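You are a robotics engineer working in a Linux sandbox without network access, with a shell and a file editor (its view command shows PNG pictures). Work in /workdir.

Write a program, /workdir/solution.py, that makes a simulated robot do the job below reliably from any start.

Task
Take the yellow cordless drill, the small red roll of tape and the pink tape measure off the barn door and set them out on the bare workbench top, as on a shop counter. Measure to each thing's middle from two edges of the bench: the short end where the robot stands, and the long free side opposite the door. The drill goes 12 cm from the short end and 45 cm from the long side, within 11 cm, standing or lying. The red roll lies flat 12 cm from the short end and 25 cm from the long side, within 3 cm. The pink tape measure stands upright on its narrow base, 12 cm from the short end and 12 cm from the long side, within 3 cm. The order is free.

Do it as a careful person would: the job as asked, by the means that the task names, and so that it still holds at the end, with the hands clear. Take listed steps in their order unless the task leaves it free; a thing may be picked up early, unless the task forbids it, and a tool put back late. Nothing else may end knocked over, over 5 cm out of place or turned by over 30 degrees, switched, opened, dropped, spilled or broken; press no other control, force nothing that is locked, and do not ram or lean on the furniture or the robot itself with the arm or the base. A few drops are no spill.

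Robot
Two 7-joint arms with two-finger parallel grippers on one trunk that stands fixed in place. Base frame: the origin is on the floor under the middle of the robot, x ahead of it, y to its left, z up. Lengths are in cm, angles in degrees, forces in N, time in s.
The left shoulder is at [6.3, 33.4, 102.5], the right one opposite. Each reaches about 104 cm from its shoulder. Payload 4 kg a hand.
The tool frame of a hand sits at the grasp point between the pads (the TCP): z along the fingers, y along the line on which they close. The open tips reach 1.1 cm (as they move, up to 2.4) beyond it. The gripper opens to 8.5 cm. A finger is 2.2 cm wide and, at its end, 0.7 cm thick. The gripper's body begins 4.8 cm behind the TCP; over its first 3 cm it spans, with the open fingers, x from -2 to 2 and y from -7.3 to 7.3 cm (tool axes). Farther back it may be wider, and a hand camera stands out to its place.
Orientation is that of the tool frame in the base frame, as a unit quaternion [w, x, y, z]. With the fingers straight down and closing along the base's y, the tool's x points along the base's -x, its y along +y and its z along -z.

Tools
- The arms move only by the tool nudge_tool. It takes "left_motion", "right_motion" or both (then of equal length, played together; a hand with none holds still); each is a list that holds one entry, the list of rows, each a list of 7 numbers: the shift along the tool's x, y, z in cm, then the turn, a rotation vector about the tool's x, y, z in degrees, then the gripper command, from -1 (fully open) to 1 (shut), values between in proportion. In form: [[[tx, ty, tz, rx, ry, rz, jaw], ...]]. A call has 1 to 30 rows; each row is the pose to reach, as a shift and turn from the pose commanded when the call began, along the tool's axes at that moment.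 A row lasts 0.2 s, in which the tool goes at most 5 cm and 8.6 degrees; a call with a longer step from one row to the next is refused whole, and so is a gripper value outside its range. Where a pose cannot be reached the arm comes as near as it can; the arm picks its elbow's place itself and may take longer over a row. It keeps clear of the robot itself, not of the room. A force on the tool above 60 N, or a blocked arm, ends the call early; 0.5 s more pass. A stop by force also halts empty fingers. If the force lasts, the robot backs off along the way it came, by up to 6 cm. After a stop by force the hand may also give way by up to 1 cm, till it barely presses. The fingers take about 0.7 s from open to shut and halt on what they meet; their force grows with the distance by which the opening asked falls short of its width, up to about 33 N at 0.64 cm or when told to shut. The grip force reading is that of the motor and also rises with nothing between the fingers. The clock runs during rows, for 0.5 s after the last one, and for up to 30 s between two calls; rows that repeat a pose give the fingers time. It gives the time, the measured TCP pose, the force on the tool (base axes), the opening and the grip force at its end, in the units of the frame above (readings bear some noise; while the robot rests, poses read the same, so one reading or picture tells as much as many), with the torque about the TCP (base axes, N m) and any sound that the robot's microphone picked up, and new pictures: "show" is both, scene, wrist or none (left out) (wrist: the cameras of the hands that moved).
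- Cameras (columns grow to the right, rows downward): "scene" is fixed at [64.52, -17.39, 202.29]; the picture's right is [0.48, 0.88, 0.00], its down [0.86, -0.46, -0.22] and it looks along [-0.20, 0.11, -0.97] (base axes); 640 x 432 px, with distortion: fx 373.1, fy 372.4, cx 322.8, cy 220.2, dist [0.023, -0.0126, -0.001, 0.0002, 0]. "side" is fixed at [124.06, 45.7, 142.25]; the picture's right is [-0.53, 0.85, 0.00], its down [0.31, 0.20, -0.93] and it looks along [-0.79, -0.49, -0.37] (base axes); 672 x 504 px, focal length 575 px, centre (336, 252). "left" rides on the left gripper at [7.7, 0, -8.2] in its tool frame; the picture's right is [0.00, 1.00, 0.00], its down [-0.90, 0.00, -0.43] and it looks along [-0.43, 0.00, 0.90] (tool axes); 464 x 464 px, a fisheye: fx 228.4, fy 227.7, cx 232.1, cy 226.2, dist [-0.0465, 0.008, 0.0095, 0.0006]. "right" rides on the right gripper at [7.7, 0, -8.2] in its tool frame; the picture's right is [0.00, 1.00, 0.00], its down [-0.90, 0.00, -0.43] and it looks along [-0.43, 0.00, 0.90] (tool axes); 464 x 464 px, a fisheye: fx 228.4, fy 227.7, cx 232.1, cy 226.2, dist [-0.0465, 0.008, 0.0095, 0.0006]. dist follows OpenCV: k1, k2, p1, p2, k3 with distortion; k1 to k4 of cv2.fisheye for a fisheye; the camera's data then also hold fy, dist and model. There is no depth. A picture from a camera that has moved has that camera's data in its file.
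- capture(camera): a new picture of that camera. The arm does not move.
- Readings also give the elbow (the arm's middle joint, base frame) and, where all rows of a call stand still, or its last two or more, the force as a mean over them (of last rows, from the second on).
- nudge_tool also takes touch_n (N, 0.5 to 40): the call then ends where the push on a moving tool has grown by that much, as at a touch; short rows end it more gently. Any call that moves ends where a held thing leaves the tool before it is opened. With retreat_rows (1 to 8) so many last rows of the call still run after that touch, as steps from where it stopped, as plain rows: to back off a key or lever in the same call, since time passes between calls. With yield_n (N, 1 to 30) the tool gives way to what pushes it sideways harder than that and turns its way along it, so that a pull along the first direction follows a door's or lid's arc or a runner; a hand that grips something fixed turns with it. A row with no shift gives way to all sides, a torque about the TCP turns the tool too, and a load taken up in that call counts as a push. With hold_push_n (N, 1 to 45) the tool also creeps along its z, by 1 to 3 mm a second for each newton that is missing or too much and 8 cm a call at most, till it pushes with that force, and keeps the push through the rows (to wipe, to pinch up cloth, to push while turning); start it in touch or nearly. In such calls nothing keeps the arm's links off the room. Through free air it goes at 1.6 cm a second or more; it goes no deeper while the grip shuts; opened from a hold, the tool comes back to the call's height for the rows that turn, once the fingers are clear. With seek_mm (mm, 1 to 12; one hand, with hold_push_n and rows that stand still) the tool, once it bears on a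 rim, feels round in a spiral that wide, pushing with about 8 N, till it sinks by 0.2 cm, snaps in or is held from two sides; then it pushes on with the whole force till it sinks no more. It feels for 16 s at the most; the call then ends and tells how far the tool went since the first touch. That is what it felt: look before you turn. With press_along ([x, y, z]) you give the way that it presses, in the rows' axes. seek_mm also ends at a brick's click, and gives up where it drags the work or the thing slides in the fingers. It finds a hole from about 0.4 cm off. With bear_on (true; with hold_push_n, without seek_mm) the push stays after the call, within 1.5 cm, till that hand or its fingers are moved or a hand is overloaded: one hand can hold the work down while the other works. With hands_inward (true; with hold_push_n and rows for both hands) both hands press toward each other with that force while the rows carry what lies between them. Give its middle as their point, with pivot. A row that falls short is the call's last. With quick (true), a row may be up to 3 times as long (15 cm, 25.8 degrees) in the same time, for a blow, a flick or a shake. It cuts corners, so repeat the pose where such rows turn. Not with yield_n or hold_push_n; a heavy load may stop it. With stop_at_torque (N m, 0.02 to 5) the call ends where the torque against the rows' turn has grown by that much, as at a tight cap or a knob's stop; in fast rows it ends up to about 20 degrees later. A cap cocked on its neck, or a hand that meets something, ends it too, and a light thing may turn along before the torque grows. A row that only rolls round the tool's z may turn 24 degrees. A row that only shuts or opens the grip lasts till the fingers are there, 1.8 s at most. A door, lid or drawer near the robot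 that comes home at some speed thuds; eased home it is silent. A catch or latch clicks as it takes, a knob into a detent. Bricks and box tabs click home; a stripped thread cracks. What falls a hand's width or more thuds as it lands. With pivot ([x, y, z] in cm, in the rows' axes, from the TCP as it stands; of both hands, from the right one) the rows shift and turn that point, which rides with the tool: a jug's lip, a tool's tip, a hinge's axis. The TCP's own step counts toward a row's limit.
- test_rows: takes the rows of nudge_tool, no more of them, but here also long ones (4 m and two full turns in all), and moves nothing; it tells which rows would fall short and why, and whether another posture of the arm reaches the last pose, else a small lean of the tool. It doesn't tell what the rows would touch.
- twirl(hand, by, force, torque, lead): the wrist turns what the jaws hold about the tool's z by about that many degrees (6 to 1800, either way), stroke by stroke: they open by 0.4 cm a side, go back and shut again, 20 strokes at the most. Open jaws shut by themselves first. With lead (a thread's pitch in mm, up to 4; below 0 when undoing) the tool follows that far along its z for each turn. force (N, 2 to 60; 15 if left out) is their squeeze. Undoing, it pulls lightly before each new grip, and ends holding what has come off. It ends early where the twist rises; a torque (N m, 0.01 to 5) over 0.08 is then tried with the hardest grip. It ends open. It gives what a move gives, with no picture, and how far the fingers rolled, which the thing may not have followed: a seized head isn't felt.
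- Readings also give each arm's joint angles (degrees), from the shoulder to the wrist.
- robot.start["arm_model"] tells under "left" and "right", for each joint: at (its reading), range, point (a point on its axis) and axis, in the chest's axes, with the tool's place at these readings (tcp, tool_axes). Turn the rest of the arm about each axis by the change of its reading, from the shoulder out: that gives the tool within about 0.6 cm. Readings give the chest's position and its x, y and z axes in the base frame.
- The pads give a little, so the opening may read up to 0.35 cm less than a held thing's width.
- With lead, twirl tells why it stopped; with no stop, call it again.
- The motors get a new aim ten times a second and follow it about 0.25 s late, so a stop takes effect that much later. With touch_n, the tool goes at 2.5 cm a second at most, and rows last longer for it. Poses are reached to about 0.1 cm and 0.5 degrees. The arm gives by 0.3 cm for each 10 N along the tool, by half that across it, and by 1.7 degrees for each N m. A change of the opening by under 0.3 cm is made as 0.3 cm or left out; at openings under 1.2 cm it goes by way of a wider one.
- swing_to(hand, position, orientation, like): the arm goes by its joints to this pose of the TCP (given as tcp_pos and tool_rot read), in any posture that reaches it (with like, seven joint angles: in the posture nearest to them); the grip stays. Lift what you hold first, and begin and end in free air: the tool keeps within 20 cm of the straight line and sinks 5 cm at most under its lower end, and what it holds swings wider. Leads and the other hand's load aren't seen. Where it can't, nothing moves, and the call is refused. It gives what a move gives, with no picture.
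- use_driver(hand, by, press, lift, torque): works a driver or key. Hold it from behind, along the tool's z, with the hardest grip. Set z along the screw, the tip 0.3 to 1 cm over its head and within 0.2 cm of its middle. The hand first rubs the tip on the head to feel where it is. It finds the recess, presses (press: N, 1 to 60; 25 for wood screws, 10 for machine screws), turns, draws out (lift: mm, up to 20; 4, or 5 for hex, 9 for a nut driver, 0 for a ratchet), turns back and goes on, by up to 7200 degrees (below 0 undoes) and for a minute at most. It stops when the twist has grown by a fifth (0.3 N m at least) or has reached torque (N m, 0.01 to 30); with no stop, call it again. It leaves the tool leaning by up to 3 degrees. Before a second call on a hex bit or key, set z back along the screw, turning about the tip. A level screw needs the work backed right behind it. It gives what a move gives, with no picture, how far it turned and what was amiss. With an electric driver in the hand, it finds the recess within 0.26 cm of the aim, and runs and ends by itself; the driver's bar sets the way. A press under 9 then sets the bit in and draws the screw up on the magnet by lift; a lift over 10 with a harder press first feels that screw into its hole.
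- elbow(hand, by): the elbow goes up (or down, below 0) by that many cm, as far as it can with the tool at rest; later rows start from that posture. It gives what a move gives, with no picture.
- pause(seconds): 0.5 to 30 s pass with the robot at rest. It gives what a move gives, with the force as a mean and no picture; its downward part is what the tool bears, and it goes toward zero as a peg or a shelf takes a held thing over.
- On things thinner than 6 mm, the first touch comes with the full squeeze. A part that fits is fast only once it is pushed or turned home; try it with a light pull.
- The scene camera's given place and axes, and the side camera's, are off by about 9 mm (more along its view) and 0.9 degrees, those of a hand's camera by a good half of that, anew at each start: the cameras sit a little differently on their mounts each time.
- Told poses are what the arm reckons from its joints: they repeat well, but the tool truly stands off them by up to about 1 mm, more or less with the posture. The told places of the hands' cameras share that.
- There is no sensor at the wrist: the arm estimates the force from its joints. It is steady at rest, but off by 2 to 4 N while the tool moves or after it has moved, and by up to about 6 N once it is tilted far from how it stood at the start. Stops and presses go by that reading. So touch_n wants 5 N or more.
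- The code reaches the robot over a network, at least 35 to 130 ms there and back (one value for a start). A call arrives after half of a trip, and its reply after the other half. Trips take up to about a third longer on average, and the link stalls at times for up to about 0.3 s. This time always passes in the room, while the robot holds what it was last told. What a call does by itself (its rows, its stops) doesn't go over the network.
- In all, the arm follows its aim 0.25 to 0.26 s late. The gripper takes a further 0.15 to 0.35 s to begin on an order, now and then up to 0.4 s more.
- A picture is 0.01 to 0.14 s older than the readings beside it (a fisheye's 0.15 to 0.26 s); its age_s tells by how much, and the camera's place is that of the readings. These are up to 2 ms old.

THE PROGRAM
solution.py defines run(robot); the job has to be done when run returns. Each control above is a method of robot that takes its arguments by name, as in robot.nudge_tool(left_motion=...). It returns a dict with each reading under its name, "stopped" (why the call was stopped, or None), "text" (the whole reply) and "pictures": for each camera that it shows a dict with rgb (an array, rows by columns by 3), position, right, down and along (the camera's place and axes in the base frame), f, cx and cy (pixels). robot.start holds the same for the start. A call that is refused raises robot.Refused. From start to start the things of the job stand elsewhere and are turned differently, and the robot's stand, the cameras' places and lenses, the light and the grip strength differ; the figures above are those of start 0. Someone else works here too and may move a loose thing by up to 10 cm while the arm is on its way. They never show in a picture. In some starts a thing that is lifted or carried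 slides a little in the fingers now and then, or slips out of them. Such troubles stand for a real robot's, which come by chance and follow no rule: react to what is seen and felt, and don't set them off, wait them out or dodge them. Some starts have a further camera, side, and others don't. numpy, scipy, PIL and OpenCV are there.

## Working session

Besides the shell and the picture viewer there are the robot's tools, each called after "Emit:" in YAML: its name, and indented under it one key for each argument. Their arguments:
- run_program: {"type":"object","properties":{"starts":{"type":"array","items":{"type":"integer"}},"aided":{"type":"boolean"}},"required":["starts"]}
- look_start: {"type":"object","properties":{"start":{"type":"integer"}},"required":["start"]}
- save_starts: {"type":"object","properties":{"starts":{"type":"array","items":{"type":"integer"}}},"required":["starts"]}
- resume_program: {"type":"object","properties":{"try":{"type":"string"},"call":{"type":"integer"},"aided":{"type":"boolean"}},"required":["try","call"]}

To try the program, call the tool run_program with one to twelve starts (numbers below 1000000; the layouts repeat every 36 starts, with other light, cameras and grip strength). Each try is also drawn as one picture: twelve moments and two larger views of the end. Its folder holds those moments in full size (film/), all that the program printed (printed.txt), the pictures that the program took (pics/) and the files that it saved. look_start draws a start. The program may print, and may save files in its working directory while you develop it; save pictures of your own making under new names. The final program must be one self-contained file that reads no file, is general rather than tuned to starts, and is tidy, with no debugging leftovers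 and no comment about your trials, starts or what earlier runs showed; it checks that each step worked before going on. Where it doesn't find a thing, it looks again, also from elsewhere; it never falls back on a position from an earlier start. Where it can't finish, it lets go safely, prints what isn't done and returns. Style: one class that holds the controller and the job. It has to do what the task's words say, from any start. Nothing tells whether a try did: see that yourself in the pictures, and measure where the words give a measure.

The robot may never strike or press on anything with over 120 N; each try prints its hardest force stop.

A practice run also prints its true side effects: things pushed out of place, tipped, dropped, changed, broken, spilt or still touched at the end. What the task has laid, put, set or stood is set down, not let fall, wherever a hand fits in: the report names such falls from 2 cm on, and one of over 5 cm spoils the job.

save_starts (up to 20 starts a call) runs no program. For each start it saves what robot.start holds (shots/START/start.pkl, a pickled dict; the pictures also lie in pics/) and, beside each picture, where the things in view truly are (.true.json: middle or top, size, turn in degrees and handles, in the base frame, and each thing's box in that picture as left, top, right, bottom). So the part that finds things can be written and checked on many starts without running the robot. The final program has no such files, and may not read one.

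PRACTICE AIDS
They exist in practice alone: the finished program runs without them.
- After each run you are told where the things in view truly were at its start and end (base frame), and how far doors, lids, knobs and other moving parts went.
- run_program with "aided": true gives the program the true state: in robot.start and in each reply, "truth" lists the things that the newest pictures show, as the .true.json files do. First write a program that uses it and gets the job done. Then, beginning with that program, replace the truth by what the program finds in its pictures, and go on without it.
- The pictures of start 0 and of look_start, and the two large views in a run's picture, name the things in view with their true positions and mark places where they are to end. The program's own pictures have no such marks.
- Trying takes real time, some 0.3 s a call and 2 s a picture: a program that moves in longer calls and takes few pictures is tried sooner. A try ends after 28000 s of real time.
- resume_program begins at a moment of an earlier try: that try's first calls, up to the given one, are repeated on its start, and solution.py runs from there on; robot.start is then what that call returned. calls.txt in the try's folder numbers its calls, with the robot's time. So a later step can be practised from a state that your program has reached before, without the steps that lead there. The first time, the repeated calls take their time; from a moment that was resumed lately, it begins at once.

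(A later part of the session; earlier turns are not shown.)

View /workdir/tmp/s30.png

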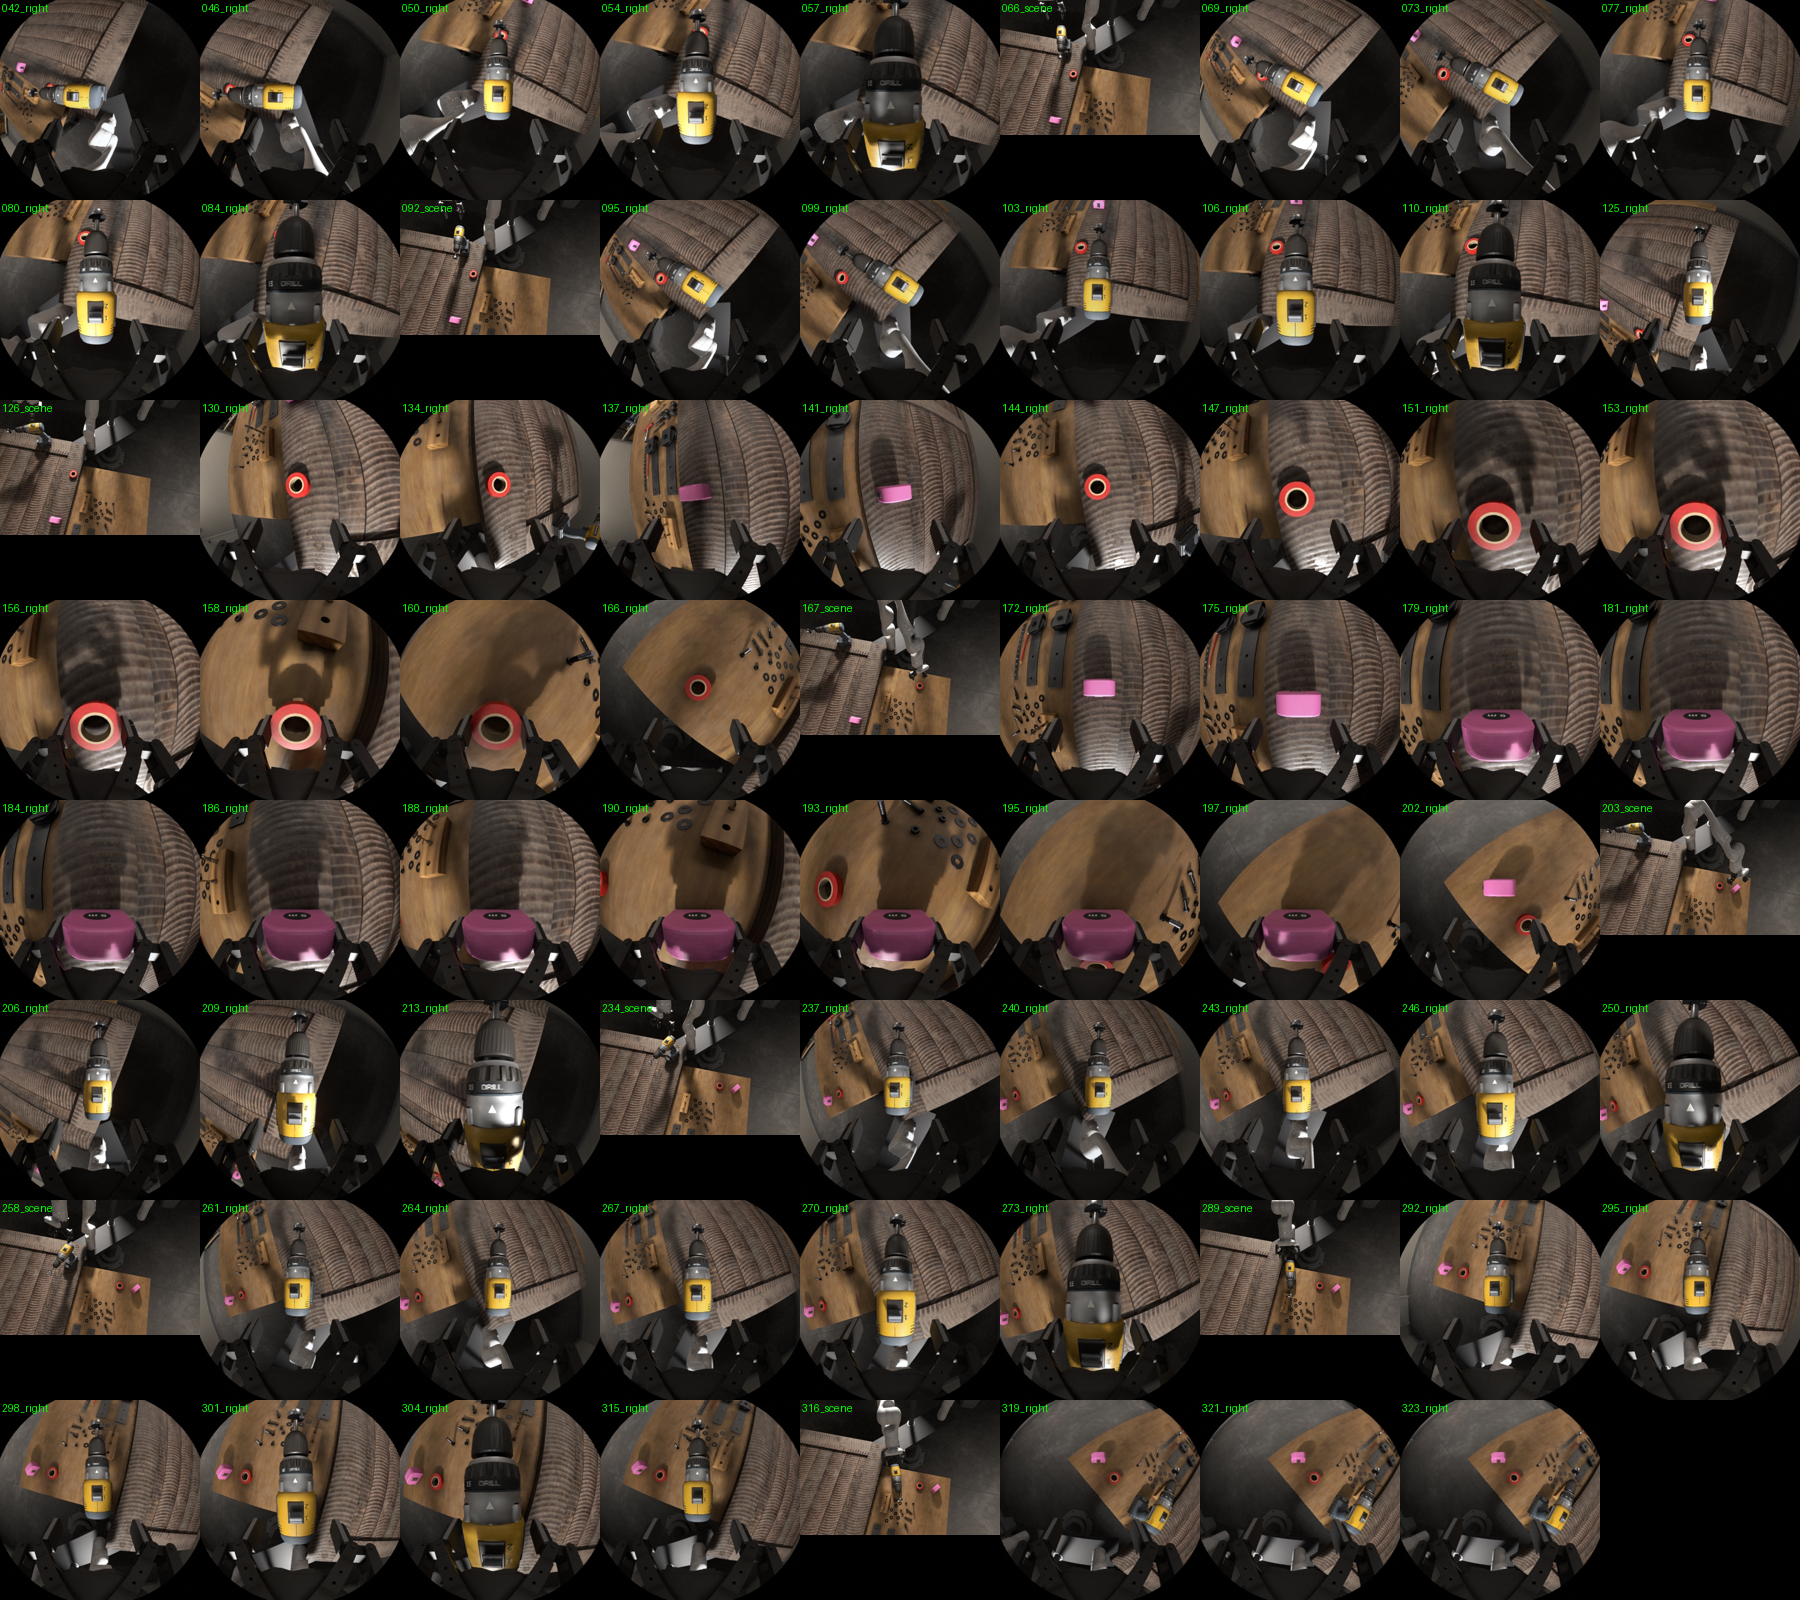

